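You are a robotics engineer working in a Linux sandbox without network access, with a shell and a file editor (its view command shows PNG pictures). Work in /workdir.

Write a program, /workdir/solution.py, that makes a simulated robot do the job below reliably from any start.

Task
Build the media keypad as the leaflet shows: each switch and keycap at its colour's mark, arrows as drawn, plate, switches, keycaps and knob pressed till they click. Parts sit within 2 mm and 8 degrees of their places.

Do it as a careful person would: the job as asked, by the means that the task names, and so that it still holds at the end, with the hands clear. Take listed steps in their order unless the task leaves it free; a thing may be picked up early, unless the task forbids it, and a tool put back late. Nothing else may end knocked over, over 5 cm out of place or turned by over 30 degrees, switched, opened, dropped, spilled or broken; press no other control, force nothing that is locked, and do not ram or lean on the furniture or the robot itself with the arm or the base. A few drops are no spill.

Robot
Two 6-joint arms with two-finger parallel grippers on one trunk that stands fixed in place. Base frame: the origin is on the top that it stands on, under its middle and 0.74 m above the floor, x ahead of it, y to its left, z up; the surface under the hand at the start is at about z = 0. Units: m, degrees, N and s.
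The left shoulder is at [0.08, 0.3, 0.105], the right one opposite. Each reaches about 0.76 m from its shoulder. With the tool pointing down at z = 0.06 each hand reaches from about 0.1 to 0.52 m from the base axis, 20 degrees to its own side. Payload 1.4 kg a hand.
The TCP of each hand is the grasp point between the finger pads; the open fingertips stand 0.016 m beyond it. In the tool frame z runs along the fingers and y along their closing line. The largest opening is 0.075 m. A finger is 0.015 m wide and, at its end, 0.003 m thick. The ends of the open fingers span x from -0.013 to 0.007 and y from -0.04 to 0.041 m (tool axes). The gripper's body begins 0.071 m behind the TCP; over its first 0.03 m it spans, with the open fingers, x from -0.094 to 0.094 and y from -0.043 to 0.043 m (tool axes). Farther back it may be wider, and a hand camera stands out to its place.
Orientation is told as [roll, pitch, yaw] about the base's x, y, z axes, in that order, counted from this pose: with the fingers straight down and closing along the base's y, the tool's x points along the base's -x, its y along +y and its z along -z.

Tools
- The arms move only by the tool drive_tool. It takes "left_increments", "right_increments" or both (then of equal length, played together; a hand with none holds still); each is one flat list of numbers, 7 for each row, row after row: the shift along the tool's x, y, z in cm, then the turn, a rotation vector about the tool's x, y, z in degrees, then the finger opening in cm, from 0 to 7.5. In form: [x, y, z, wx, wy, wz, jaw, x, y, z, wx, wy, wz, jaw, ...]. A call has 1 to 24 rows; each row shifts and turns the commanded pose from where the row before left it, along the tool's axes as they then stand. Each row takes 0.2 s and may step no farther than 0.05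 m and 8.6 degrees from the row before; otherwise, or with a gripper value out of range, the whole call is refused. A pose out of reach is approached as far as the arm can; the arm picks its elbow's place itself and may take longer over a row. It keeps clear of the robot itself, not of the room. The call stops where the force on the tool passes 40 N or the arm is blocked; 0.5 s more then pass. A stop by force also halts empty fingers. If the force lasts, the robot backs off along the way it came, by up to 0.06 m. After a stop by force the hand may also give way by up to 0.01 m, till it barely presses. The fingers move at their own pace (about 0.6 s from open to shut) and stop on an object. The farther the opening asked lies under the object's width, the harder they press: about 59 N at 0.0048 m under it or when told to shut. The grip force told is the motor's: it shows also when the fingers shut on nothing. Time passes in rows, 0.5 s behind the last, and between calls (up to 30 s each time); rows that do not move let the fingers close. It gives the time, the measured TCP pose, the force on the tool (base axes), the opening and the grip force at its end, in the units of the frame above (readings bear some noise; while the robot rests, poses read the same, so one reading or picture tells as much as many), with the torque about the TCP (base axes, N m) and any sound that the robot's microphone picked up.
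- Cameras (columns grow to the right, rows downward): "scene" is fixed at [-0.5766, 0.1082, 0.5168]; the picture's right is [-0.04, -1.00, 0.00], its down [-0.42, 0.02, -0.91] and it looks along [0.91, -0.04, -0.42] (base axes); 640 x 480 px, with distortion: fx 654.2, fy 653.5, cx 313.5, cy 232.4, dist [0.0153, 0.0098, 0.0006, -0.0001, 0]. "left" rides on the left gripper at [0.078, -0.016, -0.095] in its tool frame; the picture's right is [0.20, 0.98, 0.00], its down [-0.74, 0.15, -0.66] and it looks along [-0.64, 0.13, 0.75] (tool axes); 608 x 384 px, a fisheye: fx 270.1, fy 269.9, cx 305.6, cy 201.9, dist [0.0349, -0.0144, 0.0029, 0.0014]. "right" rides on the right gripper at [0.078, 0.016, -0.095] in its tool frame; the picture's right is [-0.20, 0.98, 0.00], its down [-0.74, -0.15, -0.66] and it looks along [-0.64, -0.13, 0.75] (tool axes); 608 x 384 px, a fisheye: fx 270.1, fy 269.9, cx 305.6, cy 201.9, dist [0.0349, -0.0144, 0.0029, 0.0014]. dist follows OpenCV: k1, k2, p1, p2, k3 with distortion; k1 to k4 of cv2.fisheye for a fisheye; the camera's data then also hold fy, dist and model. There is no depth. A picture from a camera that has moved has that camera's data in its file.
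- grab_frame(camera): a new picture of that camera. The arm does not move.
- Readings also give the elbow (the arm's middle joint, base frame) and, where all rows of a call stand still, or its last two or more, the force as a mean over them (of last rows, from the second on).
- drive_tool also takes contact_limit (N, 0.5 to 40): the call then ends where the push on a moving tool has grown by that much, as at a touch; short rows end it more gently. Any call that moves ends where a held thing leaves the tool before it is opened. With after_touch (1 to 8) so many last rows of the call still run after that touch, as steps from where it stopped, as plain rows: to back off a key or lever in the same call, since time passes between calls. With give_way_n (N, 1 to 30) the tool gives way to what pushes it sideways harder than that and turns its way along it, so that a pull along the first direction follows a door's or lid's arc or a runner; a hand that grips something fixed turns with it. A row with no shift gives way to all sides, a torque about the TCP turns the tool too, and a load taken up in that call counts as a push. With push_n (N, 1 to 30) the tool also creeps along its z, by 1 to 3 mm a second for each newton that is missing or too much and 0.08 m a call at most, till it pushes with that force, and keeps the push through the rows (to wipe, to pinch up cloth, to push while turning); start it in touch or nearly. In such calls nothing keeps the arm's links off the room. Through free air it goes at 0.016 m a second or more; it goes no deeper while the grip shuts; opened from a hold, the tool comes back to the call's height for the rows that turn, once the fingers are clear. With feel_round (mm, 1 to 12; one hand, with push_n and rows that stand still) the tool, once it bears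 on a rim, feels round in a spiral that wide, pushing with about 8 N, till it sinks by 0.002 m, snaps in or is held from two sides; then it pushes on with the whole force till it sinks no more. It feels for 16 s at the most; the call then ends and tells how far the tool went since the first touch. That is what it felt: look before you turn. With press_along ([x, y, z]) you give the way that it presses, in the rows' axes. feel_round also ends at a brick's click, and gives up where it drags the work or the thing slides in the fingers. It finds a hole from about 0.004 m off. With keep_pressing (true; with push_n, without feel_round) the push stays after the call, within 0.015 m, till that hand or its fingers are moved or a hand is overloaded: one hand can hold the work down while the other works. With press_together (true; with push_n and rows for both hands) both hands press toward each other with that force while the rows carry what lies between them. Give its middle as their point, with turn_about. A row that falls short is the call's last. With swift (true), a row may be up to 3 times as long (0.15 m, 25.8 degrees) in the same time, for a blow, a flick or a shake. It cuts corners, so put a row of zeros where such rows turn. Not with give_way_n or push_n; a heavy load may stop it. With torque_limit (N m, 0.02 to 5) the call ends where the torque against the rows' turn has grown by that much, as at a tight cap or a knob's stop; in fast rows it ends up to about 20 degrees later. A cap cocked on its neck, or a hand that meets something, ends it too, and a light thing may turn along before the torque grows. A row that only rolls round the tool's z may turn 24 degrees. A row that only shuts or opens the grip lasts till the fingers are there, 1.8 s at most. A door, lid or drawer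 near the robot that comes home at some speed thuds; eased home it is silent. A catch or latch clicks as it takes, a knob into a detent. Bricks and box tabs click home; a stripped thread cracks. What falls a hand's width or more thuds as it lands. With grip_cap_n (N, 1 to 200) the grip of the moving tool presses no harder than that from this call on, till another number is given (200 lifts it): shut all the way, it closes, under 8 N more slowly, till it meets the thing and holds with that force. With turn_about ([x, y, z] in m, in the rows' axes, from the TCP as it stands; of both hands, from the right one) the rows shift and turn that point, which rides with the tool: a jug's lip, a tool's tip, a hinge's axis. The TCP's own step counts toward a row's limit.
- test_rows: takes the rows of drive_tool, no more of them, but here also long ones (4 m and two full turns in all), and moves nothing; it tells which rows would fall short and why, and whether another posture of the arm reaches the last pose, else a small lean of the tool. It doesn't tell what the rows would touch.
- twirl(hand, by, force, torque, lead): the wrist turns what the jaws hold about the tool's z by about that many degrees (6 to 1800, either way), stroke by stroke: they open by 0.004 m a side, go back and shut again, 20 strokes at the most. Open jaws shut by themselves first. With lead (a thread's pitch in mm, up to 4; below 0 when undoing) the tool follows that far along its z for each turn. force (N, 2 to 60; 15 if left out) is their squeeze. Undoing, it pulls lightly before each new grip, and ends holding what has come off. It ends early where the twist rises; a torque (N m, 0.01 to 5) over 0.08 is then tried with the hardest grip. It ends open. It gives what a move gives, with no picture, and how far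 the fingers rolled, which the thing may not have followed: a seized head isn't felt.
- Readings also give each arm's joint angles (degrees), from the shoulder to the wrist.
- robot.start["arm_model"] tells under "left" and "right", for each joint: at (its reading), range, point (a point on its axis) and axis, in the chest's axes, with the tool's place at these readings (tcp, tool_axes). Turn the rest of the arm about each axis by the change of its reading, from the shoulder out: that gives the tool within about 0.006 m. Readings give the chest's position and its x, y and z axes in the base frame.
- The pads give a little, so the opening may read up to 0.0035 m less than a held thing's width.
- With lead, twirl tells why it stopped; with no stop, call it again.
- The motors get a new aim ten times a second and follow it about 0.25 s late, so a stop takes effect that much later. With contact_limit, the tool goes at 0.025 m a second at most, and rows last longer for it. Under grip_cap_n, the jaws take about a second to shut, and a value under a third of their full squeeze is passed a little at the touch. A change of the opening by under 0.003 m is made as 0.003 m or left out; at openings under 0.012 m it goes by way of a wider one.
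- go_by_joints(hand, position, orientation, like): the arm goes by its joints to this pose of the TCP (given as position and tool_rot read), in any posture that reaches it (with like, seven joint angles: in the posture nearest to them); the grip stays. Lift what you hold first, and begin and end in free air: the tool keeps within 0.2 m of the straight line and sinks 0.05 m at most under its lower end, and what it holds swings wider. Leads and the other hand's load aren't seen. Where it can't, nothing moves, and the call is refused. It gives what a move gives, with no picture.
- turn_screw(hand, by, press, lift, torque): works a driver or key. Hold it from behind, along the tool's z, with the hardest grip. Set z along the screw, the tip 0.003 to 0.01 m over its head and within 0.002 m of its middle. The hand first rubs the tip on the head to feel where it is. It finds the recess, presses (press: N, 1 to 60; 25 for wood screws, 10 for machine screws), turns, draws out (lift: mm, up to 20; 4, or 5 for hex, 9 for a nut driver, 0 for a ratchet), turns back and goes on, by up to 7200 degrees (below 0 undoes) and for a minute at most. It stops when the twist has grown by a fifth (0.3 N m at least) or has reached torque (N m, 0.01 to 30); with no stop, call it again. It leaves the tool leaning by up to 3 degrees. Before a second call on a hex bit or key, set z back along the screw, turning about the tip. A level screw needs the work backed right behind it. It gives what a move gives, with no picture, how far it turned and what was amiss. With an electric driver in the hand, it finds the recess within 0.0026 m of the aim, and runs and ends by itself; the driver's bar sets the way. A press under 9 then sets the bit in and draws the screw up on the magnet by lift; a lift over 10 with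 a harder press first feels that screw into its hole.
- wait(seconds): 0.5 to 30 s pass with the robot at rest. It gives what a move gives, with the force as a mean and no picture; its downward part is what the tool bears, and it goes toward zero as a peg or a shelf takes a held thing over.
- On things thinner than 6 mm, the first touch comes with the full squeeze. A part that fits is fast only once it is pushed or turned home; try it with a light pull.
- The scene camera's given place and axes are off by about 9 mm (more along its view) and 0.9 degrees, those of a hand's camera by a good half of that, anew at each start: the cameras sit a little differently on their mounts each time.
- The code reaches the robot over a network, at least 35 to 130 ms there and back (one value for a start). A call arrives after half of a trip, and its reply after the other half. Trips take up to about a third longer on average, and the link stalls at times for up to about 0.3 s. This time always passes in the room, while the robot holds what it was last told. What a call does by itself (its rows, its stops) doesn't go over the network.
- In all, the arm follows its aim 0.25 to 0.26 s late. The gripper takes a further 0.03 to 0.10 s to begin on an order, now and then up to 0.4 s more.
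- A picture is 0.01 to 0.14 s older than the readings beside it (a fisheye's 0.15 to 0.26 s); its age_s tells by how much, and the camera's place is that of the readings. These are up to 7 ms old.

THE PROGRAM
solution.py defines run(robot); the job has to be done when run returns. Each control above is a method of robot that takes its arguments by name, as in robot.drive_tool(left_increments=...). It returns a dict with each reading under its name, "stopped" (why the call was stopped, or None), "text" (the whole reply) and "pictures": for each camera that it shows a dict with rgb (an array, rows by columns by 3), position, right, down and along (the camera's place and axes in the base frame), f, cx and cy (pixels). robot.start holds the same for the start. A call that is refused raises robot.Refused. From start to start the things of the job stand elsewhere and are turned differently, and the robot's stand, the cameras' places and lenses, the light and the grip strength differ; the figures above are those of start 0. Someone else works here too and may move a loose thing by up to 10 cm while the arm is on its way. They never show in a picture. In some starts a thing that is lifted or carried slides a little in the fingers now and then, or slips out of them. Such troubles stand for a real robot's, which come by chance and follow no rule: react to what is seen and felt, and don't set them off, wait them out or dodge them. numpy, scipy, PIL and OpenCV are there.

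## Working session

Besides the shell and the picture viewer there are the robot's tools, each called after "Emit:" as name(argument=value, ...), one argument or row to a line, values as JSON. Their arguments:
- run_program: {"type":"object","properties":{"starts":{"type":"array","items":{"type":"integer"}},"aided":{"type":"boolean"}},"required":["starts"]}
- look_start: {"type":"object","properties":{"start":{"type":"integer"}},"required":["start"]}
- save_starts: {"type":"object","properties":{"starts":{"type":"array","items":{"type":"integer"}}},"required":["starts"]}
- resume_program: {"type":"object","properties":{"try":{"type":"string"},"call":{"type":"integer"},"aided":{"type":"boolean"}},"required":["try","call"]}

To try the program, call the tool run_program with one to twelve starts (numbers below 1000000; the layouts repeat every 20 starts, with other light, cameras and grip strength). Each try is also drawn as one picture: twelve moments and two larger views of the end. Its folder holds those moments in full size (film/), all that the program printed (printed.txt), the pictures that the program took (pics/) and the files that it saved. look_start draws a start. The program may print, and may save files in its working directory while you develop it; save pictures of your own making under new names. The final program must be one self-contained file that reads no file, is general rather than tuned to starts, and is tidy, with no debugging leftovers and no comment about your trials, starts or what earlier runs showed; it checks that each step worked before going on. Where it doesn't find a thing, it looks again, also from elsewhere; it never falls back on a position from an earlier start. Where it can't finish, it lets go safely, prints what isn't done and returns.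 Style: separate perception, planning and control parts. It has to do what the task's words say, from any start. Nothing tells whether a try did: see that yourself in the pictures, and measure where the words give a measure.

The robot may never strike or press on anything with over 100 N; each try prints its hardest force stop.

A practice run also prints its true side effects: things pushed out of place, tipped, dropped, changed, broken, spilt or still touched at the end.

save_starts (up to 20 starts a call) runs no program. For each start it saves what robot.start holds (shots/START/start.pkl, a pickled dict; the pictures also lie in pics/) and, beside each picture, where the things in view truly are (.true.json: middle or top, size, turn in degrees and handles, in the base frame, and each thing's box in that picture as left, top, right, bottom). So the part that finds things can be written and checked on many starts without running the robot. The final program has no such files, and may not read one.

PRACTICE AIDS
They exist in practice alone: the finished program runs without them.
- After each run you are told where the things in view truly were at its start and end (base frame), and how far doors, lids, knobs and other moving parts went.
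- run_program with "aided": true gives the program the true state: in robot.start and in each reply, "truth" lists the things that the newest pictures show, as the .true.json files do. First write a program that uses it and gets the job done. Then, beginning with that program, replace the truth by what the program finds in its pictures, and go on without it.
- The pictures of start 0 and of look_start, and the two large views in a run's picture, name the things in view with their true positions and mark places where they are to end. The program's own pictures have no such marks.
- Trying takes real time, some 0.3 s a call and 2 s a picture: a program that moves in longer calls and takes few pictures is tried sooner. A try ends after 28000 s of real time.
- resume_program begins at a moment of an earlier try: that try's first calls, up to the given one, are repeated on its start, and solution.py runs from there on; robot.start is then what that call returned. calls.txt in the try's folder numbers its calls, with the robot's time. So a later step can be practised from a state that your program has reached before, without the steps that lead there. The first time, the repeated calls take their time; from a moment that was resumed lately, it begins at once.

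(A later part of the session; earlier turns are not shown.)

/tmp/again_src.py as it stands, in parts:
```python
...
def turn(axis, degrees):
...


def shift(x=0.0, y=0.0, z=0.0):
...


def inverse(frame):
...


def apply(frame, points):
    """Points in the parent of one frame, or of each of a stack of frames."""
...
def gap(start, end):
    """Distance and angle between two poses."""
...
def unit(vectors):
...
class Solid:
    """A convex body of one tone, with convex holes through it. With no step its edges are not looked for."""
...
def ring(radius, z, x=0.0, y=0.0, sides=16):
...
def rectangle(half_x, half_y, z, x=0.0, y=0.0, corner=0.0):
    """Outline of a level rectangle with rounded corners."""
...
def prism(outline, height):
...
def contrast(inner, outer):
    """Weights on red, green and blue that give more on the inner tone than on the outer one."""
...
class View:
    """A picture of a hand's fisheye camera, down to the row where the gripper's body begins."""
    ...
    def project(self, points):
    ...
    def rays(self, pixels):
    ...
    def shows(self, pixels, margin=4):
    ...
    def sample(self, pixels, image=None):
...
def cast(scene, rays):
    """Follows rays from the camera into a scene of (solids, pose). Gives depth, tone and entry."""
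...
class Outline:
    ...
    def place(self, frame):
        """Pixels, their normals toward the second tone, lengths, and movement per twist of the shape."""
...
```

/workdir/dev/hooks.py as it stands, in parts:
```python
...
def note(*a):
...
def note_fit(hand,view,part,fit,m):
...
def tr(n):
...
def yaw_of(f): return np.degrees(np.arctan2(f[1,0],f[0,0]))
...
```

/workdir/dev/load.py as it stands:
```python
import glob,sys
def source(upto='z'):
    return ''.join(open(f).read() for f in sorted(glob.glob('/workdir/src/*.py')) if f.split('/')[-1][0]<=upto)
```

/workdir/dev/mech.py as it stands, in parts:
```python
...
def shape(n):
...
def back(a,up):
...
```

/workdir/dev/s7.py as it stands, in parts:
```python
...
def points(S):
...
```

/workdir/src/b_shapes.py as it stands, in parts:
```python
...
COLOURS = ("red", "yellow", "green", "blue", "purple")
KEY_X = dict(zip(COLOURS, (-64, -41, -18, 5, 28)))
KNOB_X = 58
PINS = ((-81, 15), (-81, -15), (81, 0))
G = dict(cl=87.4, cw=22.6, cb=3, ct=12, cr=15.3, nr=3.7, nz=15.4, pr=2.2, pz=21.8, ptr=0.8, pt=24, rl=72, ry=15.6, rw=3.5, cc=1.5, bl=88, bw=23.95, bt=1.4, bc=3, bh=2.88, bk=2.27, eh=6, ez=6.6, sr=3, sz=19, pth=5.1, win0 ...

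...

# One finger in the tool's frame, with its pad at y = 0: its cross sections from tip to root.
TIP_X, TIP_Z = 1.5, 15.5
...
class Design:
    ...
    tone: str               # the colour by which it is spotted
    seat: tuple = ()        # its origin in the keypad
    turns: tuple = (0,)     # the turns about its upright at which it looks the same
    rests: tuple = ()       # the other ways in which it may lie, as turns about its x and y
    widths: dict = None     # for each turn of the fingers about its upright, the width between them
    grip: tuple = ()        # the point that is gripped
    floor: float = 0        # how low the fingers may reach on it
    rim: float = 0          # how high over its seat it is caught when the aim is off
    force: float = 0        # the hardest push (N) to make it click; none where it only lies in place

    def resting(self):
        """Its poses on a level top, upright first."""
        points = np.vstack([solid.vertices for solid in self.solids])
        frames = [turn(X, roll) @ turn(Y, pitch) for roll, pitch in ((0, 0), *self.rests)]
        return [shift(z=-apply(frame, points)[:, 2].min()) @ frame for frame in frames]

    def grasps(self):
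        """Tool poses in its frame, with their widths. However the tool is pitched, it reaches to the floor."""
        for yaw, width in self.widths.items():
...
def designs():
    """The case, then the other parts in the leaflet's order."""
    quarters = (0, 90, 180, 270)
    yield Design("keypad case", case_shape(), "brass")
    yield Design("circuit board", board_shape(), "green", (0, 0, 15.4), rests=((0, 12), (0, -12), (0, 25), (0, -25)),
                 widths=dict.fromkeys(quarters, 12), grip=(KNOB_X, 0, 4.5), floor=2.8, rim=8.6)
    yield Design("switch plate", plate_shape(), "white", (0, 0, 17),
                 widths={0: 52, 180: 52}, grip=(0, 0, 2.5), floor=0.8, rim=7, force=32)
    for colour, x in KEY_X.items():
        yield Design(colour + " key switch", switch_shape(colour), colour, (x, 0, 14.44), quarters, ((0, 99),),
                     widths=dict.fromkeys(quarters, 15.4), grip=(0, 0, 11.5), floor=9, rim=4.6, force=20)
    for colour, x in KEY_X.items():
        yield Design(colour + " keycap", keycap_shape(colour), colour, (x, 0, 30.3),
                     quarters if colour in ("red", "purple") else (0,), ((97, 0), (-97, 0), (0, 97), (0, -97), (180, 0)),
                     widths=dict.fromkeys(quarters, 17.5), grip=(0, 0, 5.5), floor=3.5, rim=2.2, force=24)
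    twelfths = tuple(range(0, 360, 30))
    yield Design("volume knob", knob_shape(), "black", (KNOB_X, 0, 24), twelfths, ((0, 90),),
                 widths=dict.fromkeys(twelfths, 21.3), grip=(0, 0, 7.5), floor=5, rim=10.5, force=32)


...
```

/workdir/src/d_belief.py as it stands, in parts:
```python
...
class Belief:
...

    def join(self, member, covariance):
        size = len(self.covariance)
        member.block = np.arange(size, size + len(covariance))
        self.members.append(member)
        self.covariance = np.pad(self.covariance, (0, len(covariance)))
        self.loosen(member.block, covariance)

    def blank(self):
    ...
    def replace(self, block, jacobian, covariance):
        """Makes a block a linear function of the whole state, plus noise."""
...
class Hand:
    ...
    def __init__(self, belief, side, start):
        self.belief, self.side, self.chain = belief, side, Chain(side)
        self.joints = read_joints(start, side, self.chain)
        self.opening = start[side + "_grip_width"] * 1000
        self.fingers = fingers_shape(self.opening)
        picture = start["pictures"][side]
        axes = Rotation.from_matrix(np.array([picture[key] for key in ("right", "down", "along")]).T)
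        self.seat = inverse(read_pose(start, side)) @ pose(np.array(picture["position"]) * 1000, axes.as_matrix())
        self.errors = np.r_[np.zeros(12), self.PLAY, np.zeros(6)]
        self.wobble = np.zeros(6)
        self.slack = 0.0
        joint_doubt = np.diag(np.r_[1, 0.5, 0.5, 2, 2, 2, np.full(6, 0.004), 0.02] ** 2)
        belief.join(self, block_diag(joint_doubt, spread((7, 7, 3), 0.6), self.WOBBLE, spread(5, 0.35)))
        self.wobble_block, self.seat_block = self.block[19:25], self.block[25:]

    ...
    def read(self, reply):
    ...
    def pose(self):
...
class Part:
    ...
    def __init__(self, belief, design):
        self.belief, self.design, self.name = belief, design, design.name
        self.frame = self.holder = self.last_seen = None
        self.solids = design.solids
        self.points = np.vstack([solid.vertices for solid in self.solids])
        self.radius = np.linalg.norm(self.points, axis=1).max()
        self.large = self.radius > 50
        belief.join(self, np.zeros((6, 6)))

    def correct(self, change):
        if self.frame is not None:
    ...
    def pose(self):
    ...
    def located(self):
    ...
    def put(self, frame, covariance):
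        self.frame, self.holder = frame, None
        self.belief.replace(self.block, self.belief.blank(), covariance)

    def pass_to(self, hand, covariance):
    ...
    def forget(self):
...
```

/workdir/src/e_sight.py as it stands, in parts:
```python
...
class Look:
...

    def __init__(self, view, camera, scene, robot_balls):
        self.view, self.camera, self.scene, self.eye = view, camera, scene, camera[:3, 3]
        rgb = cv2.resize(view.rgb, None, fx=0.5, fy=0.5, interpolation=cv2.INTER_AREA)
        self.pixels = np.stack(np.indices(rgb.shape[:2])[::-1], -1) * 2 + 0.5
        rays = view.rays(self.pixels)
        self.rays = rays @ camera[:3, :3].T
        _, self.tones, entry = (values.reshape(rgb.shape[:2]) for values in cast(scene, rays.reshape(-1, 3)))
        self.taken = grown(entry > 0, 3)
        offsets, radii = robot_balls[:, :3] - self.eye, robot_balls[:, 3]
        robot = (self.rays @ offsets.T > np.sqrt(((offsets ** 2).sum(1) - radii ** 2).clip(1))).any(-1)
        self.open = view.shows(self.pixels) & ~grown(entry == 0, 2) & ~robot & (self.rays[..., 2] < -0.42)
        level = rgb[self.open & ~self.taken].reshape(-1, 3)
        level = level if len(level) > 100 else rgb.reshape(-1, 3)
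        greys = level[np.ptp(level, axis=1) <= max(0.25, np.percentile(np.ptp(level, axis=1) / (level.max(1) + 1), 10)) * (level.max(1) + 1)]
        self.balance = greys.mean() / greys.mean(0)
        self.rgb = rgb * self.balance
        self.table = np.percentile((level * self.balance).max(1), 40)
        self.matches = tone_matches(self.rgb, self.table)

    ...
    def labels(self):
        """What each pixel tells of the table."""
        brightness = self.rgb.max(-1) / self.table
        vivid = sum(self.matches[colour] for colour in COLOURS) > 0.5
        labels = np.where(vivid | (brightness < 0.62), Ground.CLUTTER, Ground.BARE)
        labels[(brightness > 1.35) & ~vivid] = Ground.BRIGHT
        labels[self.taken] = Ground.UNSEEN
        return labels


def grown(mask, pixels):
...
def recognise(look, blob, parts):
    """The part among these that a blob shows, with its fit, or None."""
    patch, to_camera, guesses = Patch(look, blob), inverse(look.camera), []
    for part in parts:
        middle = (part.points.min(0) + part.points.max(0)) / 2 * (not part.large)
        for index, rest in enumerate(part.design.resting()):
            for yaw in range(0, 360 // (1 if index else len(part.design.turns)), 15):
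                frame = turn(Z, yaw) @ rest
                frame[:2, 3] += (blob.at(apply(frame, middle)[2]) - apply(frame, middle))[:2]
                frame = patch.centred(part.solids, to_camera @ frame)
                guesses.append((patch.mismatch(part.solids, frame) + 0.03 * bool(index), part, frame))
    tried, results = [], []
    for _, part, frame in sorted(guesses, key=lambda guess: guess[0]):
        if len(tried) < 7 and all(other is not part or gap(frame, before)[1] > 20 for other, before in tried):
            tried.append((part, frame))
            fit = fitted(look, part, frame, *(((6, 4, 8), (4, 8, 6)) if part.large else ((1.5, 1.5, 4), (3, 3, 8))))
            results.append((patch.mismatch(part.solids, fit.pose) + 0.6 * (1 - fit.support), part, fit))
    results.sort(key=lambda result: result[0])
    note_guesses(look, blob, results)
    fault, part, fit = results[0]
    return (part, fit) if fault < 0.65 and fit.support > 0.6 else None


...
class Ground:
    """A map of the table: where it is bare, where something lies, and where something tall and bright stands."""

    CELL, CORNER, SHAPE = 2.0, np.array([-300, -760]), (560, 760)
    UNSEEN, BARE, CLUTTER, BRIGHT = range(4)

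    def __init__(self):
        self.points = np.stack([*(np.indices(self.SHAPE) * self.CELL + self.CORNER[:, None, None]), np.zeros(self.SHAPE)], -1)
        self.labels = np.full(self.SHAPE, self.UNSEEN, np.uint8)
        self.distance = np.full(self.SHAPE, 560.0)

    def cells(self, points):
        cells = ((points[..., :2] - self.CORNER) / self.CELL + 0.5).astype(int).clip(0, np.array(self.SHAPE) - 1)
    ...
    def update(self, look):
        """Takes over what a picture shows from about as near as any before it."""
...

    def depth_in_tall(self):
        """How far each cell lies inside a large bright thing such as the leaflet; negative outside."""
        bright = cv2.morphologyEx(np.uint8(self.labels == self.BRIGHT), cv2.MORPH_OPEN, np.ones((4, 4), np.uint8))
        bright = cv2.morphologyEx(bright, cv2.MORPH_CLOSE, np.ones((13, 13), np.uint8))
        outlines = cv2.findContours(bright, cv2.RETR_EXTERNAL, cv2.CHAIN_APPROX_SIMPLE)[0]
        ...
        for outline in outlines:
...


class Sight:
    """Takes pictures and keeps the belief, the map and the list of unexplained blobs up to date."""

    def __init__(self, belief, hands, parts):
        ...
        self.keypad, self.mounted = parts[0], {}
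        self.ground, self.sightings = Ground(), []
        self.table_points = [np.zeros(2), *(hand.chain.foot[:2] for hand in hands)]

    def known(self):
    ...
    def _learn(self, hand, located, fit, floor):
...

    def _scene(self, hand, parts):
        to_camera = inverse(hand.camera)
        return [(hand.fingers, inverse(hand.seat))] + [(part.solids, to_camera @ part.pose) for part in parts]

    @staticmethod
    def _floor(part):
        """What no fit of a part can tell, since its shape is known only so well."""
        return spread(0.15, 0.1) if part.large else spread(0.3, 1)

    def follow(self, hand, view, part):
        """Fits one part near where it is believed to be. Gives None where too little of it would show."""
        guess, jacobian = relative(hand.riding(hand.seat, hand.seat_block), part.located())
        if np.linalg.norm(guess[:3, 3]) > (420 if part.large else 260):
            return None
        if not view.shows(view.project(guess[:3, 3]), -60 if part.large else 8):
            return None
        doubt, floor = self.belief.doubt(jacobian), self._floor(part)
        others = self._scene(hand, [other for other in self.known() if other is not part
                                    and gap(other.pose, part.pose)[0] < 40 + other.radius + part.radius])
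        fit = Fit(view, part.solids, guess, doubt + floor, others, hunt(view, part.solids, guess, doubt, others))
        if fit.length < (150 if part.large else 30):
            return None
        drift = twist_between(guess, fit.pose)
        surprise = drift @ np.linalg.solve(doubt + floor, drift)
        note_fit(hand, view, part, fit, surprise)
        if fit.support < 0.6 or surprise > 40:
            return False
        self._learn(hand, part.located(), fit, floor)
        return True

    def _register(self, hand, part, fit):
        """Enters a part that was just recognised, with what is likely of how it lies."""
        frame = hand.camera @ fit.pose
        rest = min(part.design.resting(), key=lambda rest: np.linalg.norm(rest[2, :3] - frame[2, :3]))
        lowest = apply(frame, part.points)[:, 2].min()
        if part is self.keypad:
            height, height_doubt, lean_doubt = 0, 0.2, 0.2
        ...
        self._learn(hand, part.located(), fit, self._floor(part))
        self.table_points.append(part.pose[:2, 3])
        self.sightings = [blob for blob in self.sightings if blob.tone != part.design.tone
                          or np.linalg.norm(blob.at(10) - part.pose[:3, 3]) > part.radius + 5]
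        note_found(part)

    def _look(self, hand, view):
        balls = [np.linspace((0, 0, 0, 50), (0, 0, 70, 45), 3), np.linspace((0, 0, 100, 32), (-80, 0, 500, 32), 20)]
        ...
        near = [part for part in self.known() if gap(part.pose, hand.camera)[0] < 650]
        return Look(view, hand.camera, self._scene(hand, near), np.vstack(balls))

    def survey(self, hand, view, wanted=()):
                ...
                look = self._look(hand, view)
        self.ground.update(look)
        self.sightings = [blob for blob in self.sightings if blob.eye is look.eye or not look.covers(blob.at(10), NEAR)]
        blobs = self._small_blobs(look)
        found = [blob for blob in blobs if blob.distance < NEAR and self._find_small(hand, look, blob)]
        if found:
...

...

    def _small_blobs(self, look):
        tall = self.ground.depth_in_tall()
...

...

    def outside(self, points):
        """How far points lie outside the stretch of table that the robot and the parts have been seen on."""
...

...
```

View /workdir/v/a.png

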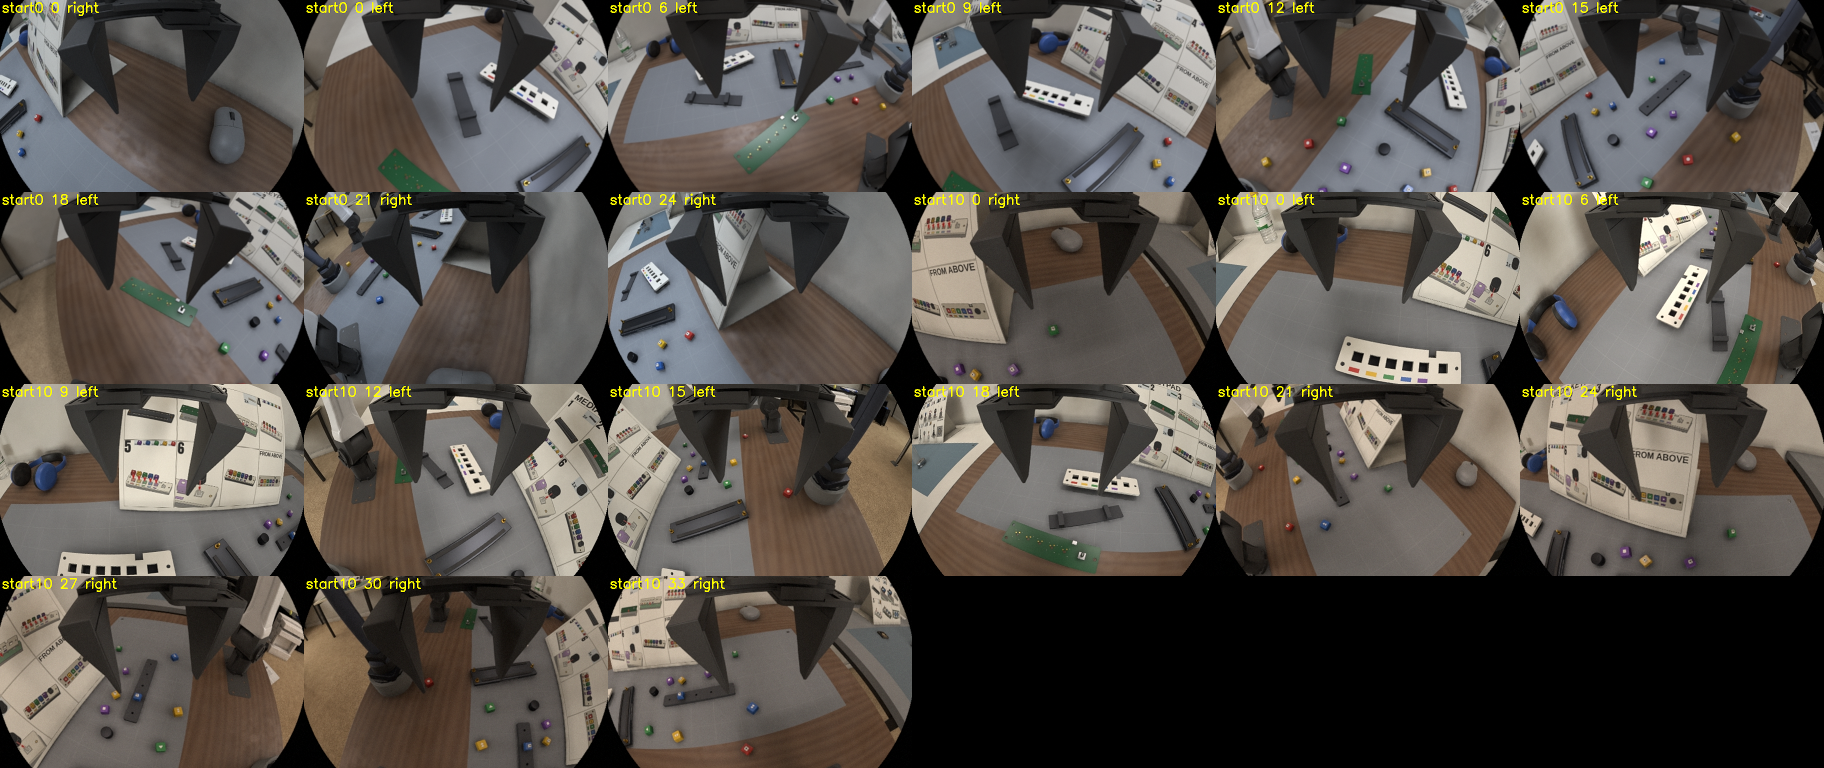

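```bash
cd /workdir; cp -r src src_016; python - <<'E'
import re
p='src/b_shapes.py'; s=open(p).read()
a=s.index('G = dict('); b=s.index('# One finger in the tool')
s=s[:a]+'''

def bore(radius, low, high, x=0.0, y=0.0):
    return prism(ring(radius, low, x, y, 12), high - low)


def taper(low_half, low, high_half, high, corner=0.0):
    return np.vstack([rectangle(low_half, low_half, low, corner=corner), rectangle(high_half, high_half, high, corner=corner)])


def case_shape():
    solids = [Solid("black", prism(rectangle(87.4, 22.6, 3, corner=1.5), 9), step=4),
              *(Solid("black", prism(rectangle(72, 3.5, 12, y=y), 3.3), step=8) for y in (-15.6, 15.6)),
              Solid("black", prism(rectangle(88, 23.5, 0), 4), step=None)]
    for pin in PINS:
        solids.append(Solid("brass", bore(3.7, 12, 15.4, *pin)))
        solids.append(Solid("brass", np.vstack([bore(2.2, 15.4, 21.8, *pin), ring(0.8, 24, *pin, 12)])))
    return solids


def board_shape():
    holes = [bore(2.88, 0, 1.4, *pin) for pin in PINS] + [bore(2.27, 0, 1.4, x) for x in KEY_X.values()]
    return [Solid("board", prism(rectangle(88, 23.95, 0, corner=3), 1.4), holes, step=4),
            Solid("steel", prism(rectangle(6, 6, 1.4, KNOB_X), 5.2), step=None),
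            Solid("steel", bore(3, 6.6, 19, KNOB_X)),
            Solid("steel", prism(rectangle(4.5, 3.7, 1.4, 40, 20.5), 3.2), step=None)]


def plate_shape():
    holes = [bore(2.92, -0.1, 5, *pin) for pin in PINS]
    holes += [taper(7.3, -0.1, 7.17, 5) + x * X for x in (*KEY_X.values(), KNOB_X)]
    holes.append(prism(rectangle(6, 6, -0.1, 40, 21), 5.1))
    marks = [Solid(colour, prism(rectangle(6.96, 2.95, 5, x, -19), 0.03), step=3) for colour, x in KEY_X.items()]
    return [Solid("white", prism(rectangle(89, 26, -0.1, corner=3.5), 5.1), holes, step=4), *marks]


def switch_shape(colour):
    return [Solid("black", prism(ring(1.9, 0, sides=8), 3)),
            Solid("black", taper(6.6, 3, 6.97, 7.56, 0.94)),
            Solid(colour, taper(7.68, 7.56, 7.68, 8.65)),
            Solid(colour, taper(7.66, 8.65, 6.58, 13.95, 1.84)),
            Solid("white", taper(2.63, 13.95, 2.63, 17.98), step=1.2)]


CAP_TOP = 10.93


def keycap_shape(colour):
    def arrow(back, tip, half):
        return np.array([(back, -half, CAP_TOP), (back, half, CAP_TOP), (tip, 0, CAP_TOP)])

    double = [arrow(-4.04, -0.29, 2.88), arrow(0.23, 4.04, 2.88)]
    signs = {"red": [ring(3.1, CAP_TOP, sides=12)], "yellow": [half * (-1, 1, 1) for half in double],
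             "green": [arrow(-2.18, 3.28, 4.25)], "blue": double, "purple": [rectangle(2.85, 2.85, CAP_TOP)]}
    body = np.vstack([rectangle(9.03, 9.03, 0, corner=2.23), rectangle(7.71, 7.71, CAP_TOP, corner=1.95)])
    return [Solid(colour, body), *(Solid("white", prism(sign, 0.05), step=1.2) for sign in signs[colour])]


def knob_shape():
    rings = [ring(radius, z, sides=24) for radius, z in ((10.66, 0), (10.66, 14.4), (10.4, 14.9))]
    return [Solid("black", np.vstack(rings), step=2.5)]


'''+s[b:]
s=s.replace('''    force: float = 0        # the hardest push (N) to make it click; none where it only lies in place
''','''    force: float = 0        # the hardest push (N) to make it click; none where it only lies in place
    crown: tuple = ()       # the point on which a fingertip may press it home
''')
s=s.replace('''floor=0.8, rim=7, force=32)''','''floor=0.8, rim=7, force=32, crown=(0, 15, 5))''')
s=s.replace('''(x, 0, 14.44), quarters, ((0, 99),),
                     widths=dict.fromkeys(quarters, 15.4), grip=(0, 0, 11.5), floor=9, rim=4.6, force=20)''','''(x, 0, 14.44), quarters, ((0, 99), (0, 27)),
                     widths=dict.fromkeys(quarters, 15), grip=(0, 0, 12), floor=10.5, rim=4.6, force=20, crown=(0, 0, 18))''')
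s=s.replace('''floor=5, rim=10.5, force=32)''','''floor=5, rim=10.5, force=32, crown=(0, 0, 15))''')
open(p,'w').write(s)

p='src/d_belief.py'; s=open(p).read()
s=s.replace('''        picture = start["pictures"][side]
''','''        picture = start["pictures"][side]
        self.view = View(picture)
''')
s=s.replace('''        self.large = self.radius > 50
''','''        self.large = self.radius > 50
        self.has_arrow = not self.large and len(design.turns) == 1
        self.votes = np.zeros(4)    # for the quarter turns at which its arrow may point
''')
s=s.replace('''        self.frame, self.holder = frame, None
        self.belief.replace(self.block, self.belief.blank(), covariance)
''','''        self.frame, self.holder, self.votes = frame, None, np.zeros(4)
        self.belief.replace(self.block, self.belief.blank(), covariance)

    def vote(self, scores):
        """Turns the frame to where most pictures so far have shown the arrow."""
        self.votes += scores
        best = self.votes.argmax()
        self.frame, self.votes = self.frame @ turn(Z, 90 * best), np.roll(self.votes, -best)
''')
s=s.replace("covariance)\n\n\n    def grip","covariance)\n\n    def grip")
open(p,'w').write(s)

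p='src/e_sight.py'; s=open(p).read()
s=s.replace('''    def __init__(self, view, camera, scene, robot_balls):''','''    def __init__(self, view, camera, scene, robot_balls, leaflet):''')
s=s.replace('''& ~robot & (self.rays[..., 2] < -0.42)
''','''& ~robot & (self.rays[..., 2] < -0.42)
        self.open &= ~leaflet.hides(self.eye, self.rays)
''')
s=s.replace('''        labels[(brightness > 1.35) & ~vivid] = Ground.BRIGHT
''','')
s=s.replace('''    return (part, fit) if fault < 0.65 and fit.support > 0.6 else None
''','''    by_edges = part.large and fault < 1.4 and fit.support > 0.85 and fit.length > 300
    return (part, fit) if by_edges or (fault < 0.65 and fit.support > 0.6) else None


def arrow_scores(view, part, frame, others):
    """How well a keycap's top matches its arrow at each quarter turn; nothing where the top is hidden."""
    step = 0.5
    grid = np.stack([*np.mgrid[-14:15, -14:15] * step, np.full((29, 29), CAP_TOP)], -1)
    seen, distance = apply(frame, grid), np.linalg.norm(frame[:3, 3])
    hidden = cast(others, unit(seen[3:-3, 3:-3].reshape(-1, 3)))[0] < distance - 5
    facing = -unit(frame[:3, 3]) @ frame[:3, 2]
    if hidden.any() or facing < 0.35 or not view.shows(view.project(seen)).all():
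        return np.zeros(4)
    top = np.float32(view.sample(view.project(seen)) @ contrast("white", part.design.tone))
    sign = np.isfinite(cast([(part.solids[1:], shift(z=1000))], unit(grid.reshape(-1, 3) + 1000 * Z))[0])
    sign = cv2.GaussianBlur(np.float32(sign.reshape(29, 29)), (0, 0), distance / view.focal[0] / step)[3:-3, 3:-3]
    scores = [cv2.matchTemplate(top, np.rot90(sign, quarter).copy(), cv2.TM_CCOEFF_NORMED).max() for quarter in range(4)]
    note_arrow(part, distance, facing, scores)
    return np.array(scores) * facing * (130 / distance) ** 2
''')
s=s.replace('''    """A map of the table: where it is bare, where something lies, and where something tall and bright stands."""''','''    """A map of the table that tells where it is bare and where something lies."""''')
s=s.replace("UNSEEN, BARE, CLUTTER, BRIGHT = range(4)","UNSEEN, BARE, CLUTTER = range(3)")
a=s.index('    def depth_in_tall'); b=s.index('class Sight:')
s=s[:a]+'''
class Leaflet:
    """The leaflet on its stand. It is found by its foot, a straight edge with bright paper behind it.

    Its frame lies in the middle of the foot, with x toward the back.
    """

    HALF, HEIGHT, DEPTH, LEAN = 210, 265, 190, 0.45
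    CELL = 2 * Ground.CELL

    def __init__(self, ground):
        self.points = ground.points[::2, ::2]
        self.steps, self.views = np.zeros((*self.points.shape[:2], 2), np.float32), np.ones(self.points.shape[:2], np.float32)
        self.frame = None
        profile = ((0, 0), (self.LEAN * self.HEIGHT, self.HEIGHT), (self.DEPTH, 0))
        self.solid = Solid("white", [(x, y, z) for x, z in profile for y in (-self.HALF - 10, self.HALF + 10)], step=None)

    def gather(self, look):
        """Adds up the steps in brightness on the table's level, which all pictures show at the same place."""
        shown, pixels = look.shown(self.points)
        shown &= ~look.taken[pixels] & (np.linalg.norm(self.points - look.eye, axis=-1) < 560)
        shown = ~grown(~shown, 2)
        level = cv2.GaussianBlur(np.log(look.rgb[..., 0][pixels] + 10), (3, 3), 0)
        steps = np.stack([np.roll(level, -2, axis) - np.roll(level, 2, axis) for axis in (0, 1)], -1)
        self.steps += shown[..., None] * steps / np.maximum(np.linalg.norm(steps, axis=-1, keepdims=True), 0.35)
        self.views += shown

    def locate(self):
        """Searches for the edge of the right length that faces the robot."""
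        grid = np.stack([*np.mgrid[200:700:self.CELL, -800:800:self.CELL], np.zeros((125, 400))], -1)
        length = round(2 * self.HALF / self.CELL)
        best = 0.2
        for yaw in range(-70, 71, 2):
            axes = turn(Z, yaw)
            rows, columns = np.float32((apply(axes, grid)[..., :2] - Ground.CORNER) / self.CELL).transpose(2, 0, 1)
            steps = cv2.remap(np.float32(self.steps @ axes[:2, 0] / self.views), columns, rows, cv2.INTER_LINEAR)
            within, wider = (cv2.blur(steps, (size, 1)) * size / length for size in (length, length + 50))
            scores = within - 0.7 * (wider - within).clip(0)
            if scores.max() > best:
                best, self.frame = scores.max(), axes @ shift(*grid.reshape(-1, 3)[scores.argmax()])
        note_leaflet(self, best)

    def hides(self, eye, rays):
        if self.frame is None:
            return np.zeros(rays.shape[:-1], bool)
        depth = self.solid.depth(apply(inverse(self.frame), eye), rays.reshape(-1, 3) @ self.frame[:3, :3])
        return np.isfinite(depth).reshape(rays.shape[:-1])

    def intrusion(self, points):
        """How far points reach into the leaflet, or into the unknown room behind it; negative outside."""
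        if self.frame is None:
            return np.full(points.shape[:-1], -np.inf)
        x, y, z = np.moveaxis(apply(inverse(self.frame), points), -1, 0)
        return np.maximum(np.min([x - self.LEAN * z, self.HALF + 10 - np.abs(y), self.HEIGHT - z], axis=0), x - self.DEPTH)


'''+s[b:]
s=s.replace('''        self.ground, self.sightings = Ground(), []
''','''        self.ground, self.sightings = Ground(), []
        self.leaflet = Leaflet(self.ground)
''')
s=s.replace('''    def _scene(self, hand, parts):
        to_camera = inverse(hand.camera)
        return [(hand.fingers, inverse(hand.seat))] + [(part.solids, to_camera @ part.pose) for part in parts]
''','''    def _scene(self, hand, parts):
        to_camera = inverse(hand.camera)
        return [(hand.fingers, inverse(hand.seat))] + [(part.solids, to_camera @ part.pose) for part in parts]

    def visible(self, hand, tools, points):
        """The share of some points that would show from each tool pose, past the fingers and what they hold."""
        seen = apply(np.linalg.inv(tools @ hand.seat), points)
        scene = self._scene(hand, [part for part in self.parts if part.holder is hand])
        free = np.isinf(cast(scene, unit(seen).reshape(-1, 3))[0]).reshape(seen.shape[:2])
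        return (free & hand.view.shows(hand.view.project(seen))).mean(1)
''')
s=s.replace('''        note_fit(hand, view, part, fit, surprise)
        if fit.support < 0.6 or surprise > 40:
            return False
        self._learn(hand, part.located(), fit, floor)
        return True
''','''        note_fit(hand, view, part, fit, surprise)
        if fit.support < 0.6 or surprise > 40:
            return False
        self._learn(hand, part.located(), fit, floor)
        if part.has_arrow:
            part.vote(arrow_scores(view, part, fit.pose, others))
        return True
''')
s=s.replace('''        self.table_points.append(part.pose[:2, 3])
''','''        self.table_points.append(part.pose[:2, 3])
        for other in self.known():
            if part.large and other is not part and other.design.tone == part.design.tone and not other.holder:
                if (np.abs(apply(inverse(part.pose), other.pose[:3, 3]))[:2] < part.points.max(0)[:2]).all():
                    other.forget()
''')
s=s.replace("np.vstack(balls))","np.vstack(balls), self.leaflet)")
s=s.replace('''        self.ground.update(look)
        self.sightings = [blob for blob in self.sightings if blob.eye is look.eye''','''        self.ground.update(look)
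        if self.leaflet.frame is None:
            self.leaflet.gather(look)
        self.sightings = [blob for blob in self.sightings if blob.eye is look.eye''')
a=s.index('    def _small_blobs'); b=s.index('    def outside(')
s=s[:a]+'''    @staticmethod
    def _small_blobs(look):
        return [blob for tone in (*COLOURS, "black") for blob in look.blobs(tone)
                if (150 if tone == "black" else 45) < blob.area < 900]

    def _alike(self, tone):
        """The small parts of a tone that still lie about."""
        return [part for part in self.parts[3:] if part.design.tone == tone and part not in self.mounted and not part.holder]

    def _find_small(self, hand, look, blob):
        alike = self._alike(blob.tone)
        part, fit = (alike and recognise(look, blob, alike)) or (None, None)
        if part:
            self._register(hand, part, fit)
        return bool(part)

    def confirm(self, hand, view, part):
        """Recognises a small part anew from close by, and corrects a wrong first impression."""
        frame, part.frame = part.frame, None
        look = self._look(hand, view)
        part.frame = frame
        middle = apply(frame, part.points.mean(0))
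        blobs = [blob for blob in self._small_blobs(look)
                 if blob.tone == part.design.tone and np.linalg.norm(np.cross(middle - blob.eye, blob.ray)) < 10]
        if blobs:
            found, fit = recognise(look, max(blobs, key=lambda blob: blob.area), self._alike(part.design.tone)) or (None, None)
            turns = {*part.design.turns, 90, 180, 270}
            if found and (found is not part or min(gap(frame @ turn(Z, yaw), look.camera @ fit.pose)[1] for yaw in turns) > 20):
                part.forget()
                self._register(hand, found, fit)

'''+s[b:]
open(p,'w').write(s)
E
cat >> dev/hooks.py <<'E'
ARROWS=[]
def note_arrow(part,distance,facing,scores):
    ARROWS.append((part.name,distance,facing,scores)); note('   arrow',part.name,'d%.0f f%.2f'%(distance,facing),np.round(scores,2))
def note_leaflet(l,best): note('LEAFLET',l.frame is not None and (l.frame[:2,3].round(),round(yaw_of(l.frame)),'centre',apply(l.frame,(96,0,0))[:2].round()),best,'| true',tr('leaflet'))
E
cat dev/b5.py | head -40; python - <<'E'
import numpy as np
# switch lean: post edge (1.9,0) and lower housing edge (6.6,3)
print(np.degrees(np.arctan2(3,6.6-1.9)))
E
```

```text
import pickle,sys
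from load import *
exec(source('b'))
np.set_printoptions(suppress=True,linewidth=200,precision=1)
D=[d for d in pickle.load(open(f'/tmp/data_{sys.argv[1]}.pkl','rb')) if d[1]==sys.argv[2]]; c=Chain(sys.argv[2])
def lag(q):
    sh,el,wr,w2=c.skeleton(q); t=c.tool(q)[:3,3]; m=(w2+t)/2; r=lambda p:np.linalg.norm((p-c.foot)[:2])
    return np.array([.16,.07+.71*abs(r(m)+.5*r(el)-1.5*r(sh))/600,.32+.11*abs(r(m)-r(el))/300,.18+.27*abs(r(m)-r(wr))/100,.23,.3])
for i,(k,side,name,n,q,aim,F,T,p,st) in enumerate(D):
    if name=='go_by_joints' or st: print(k,'SYNC',q.round(),aim-q); continue
    if i<2 or n!=1 or D[i-1][3]<2 or p[2]<20: continue
    s=np.sign(D[i-1][4]-D[i-2][4])*(abs(D[i-1][4]-D[i-2][4])>1.0)
    b=(aim-q-lag(q)*s); w=c.slopes(q)@b
    print(k,'q',q.round(),'bias',' '.join('%5.1f'%v if t else '    .' for v,t in zip(b,s)))
32.550003492193404
```

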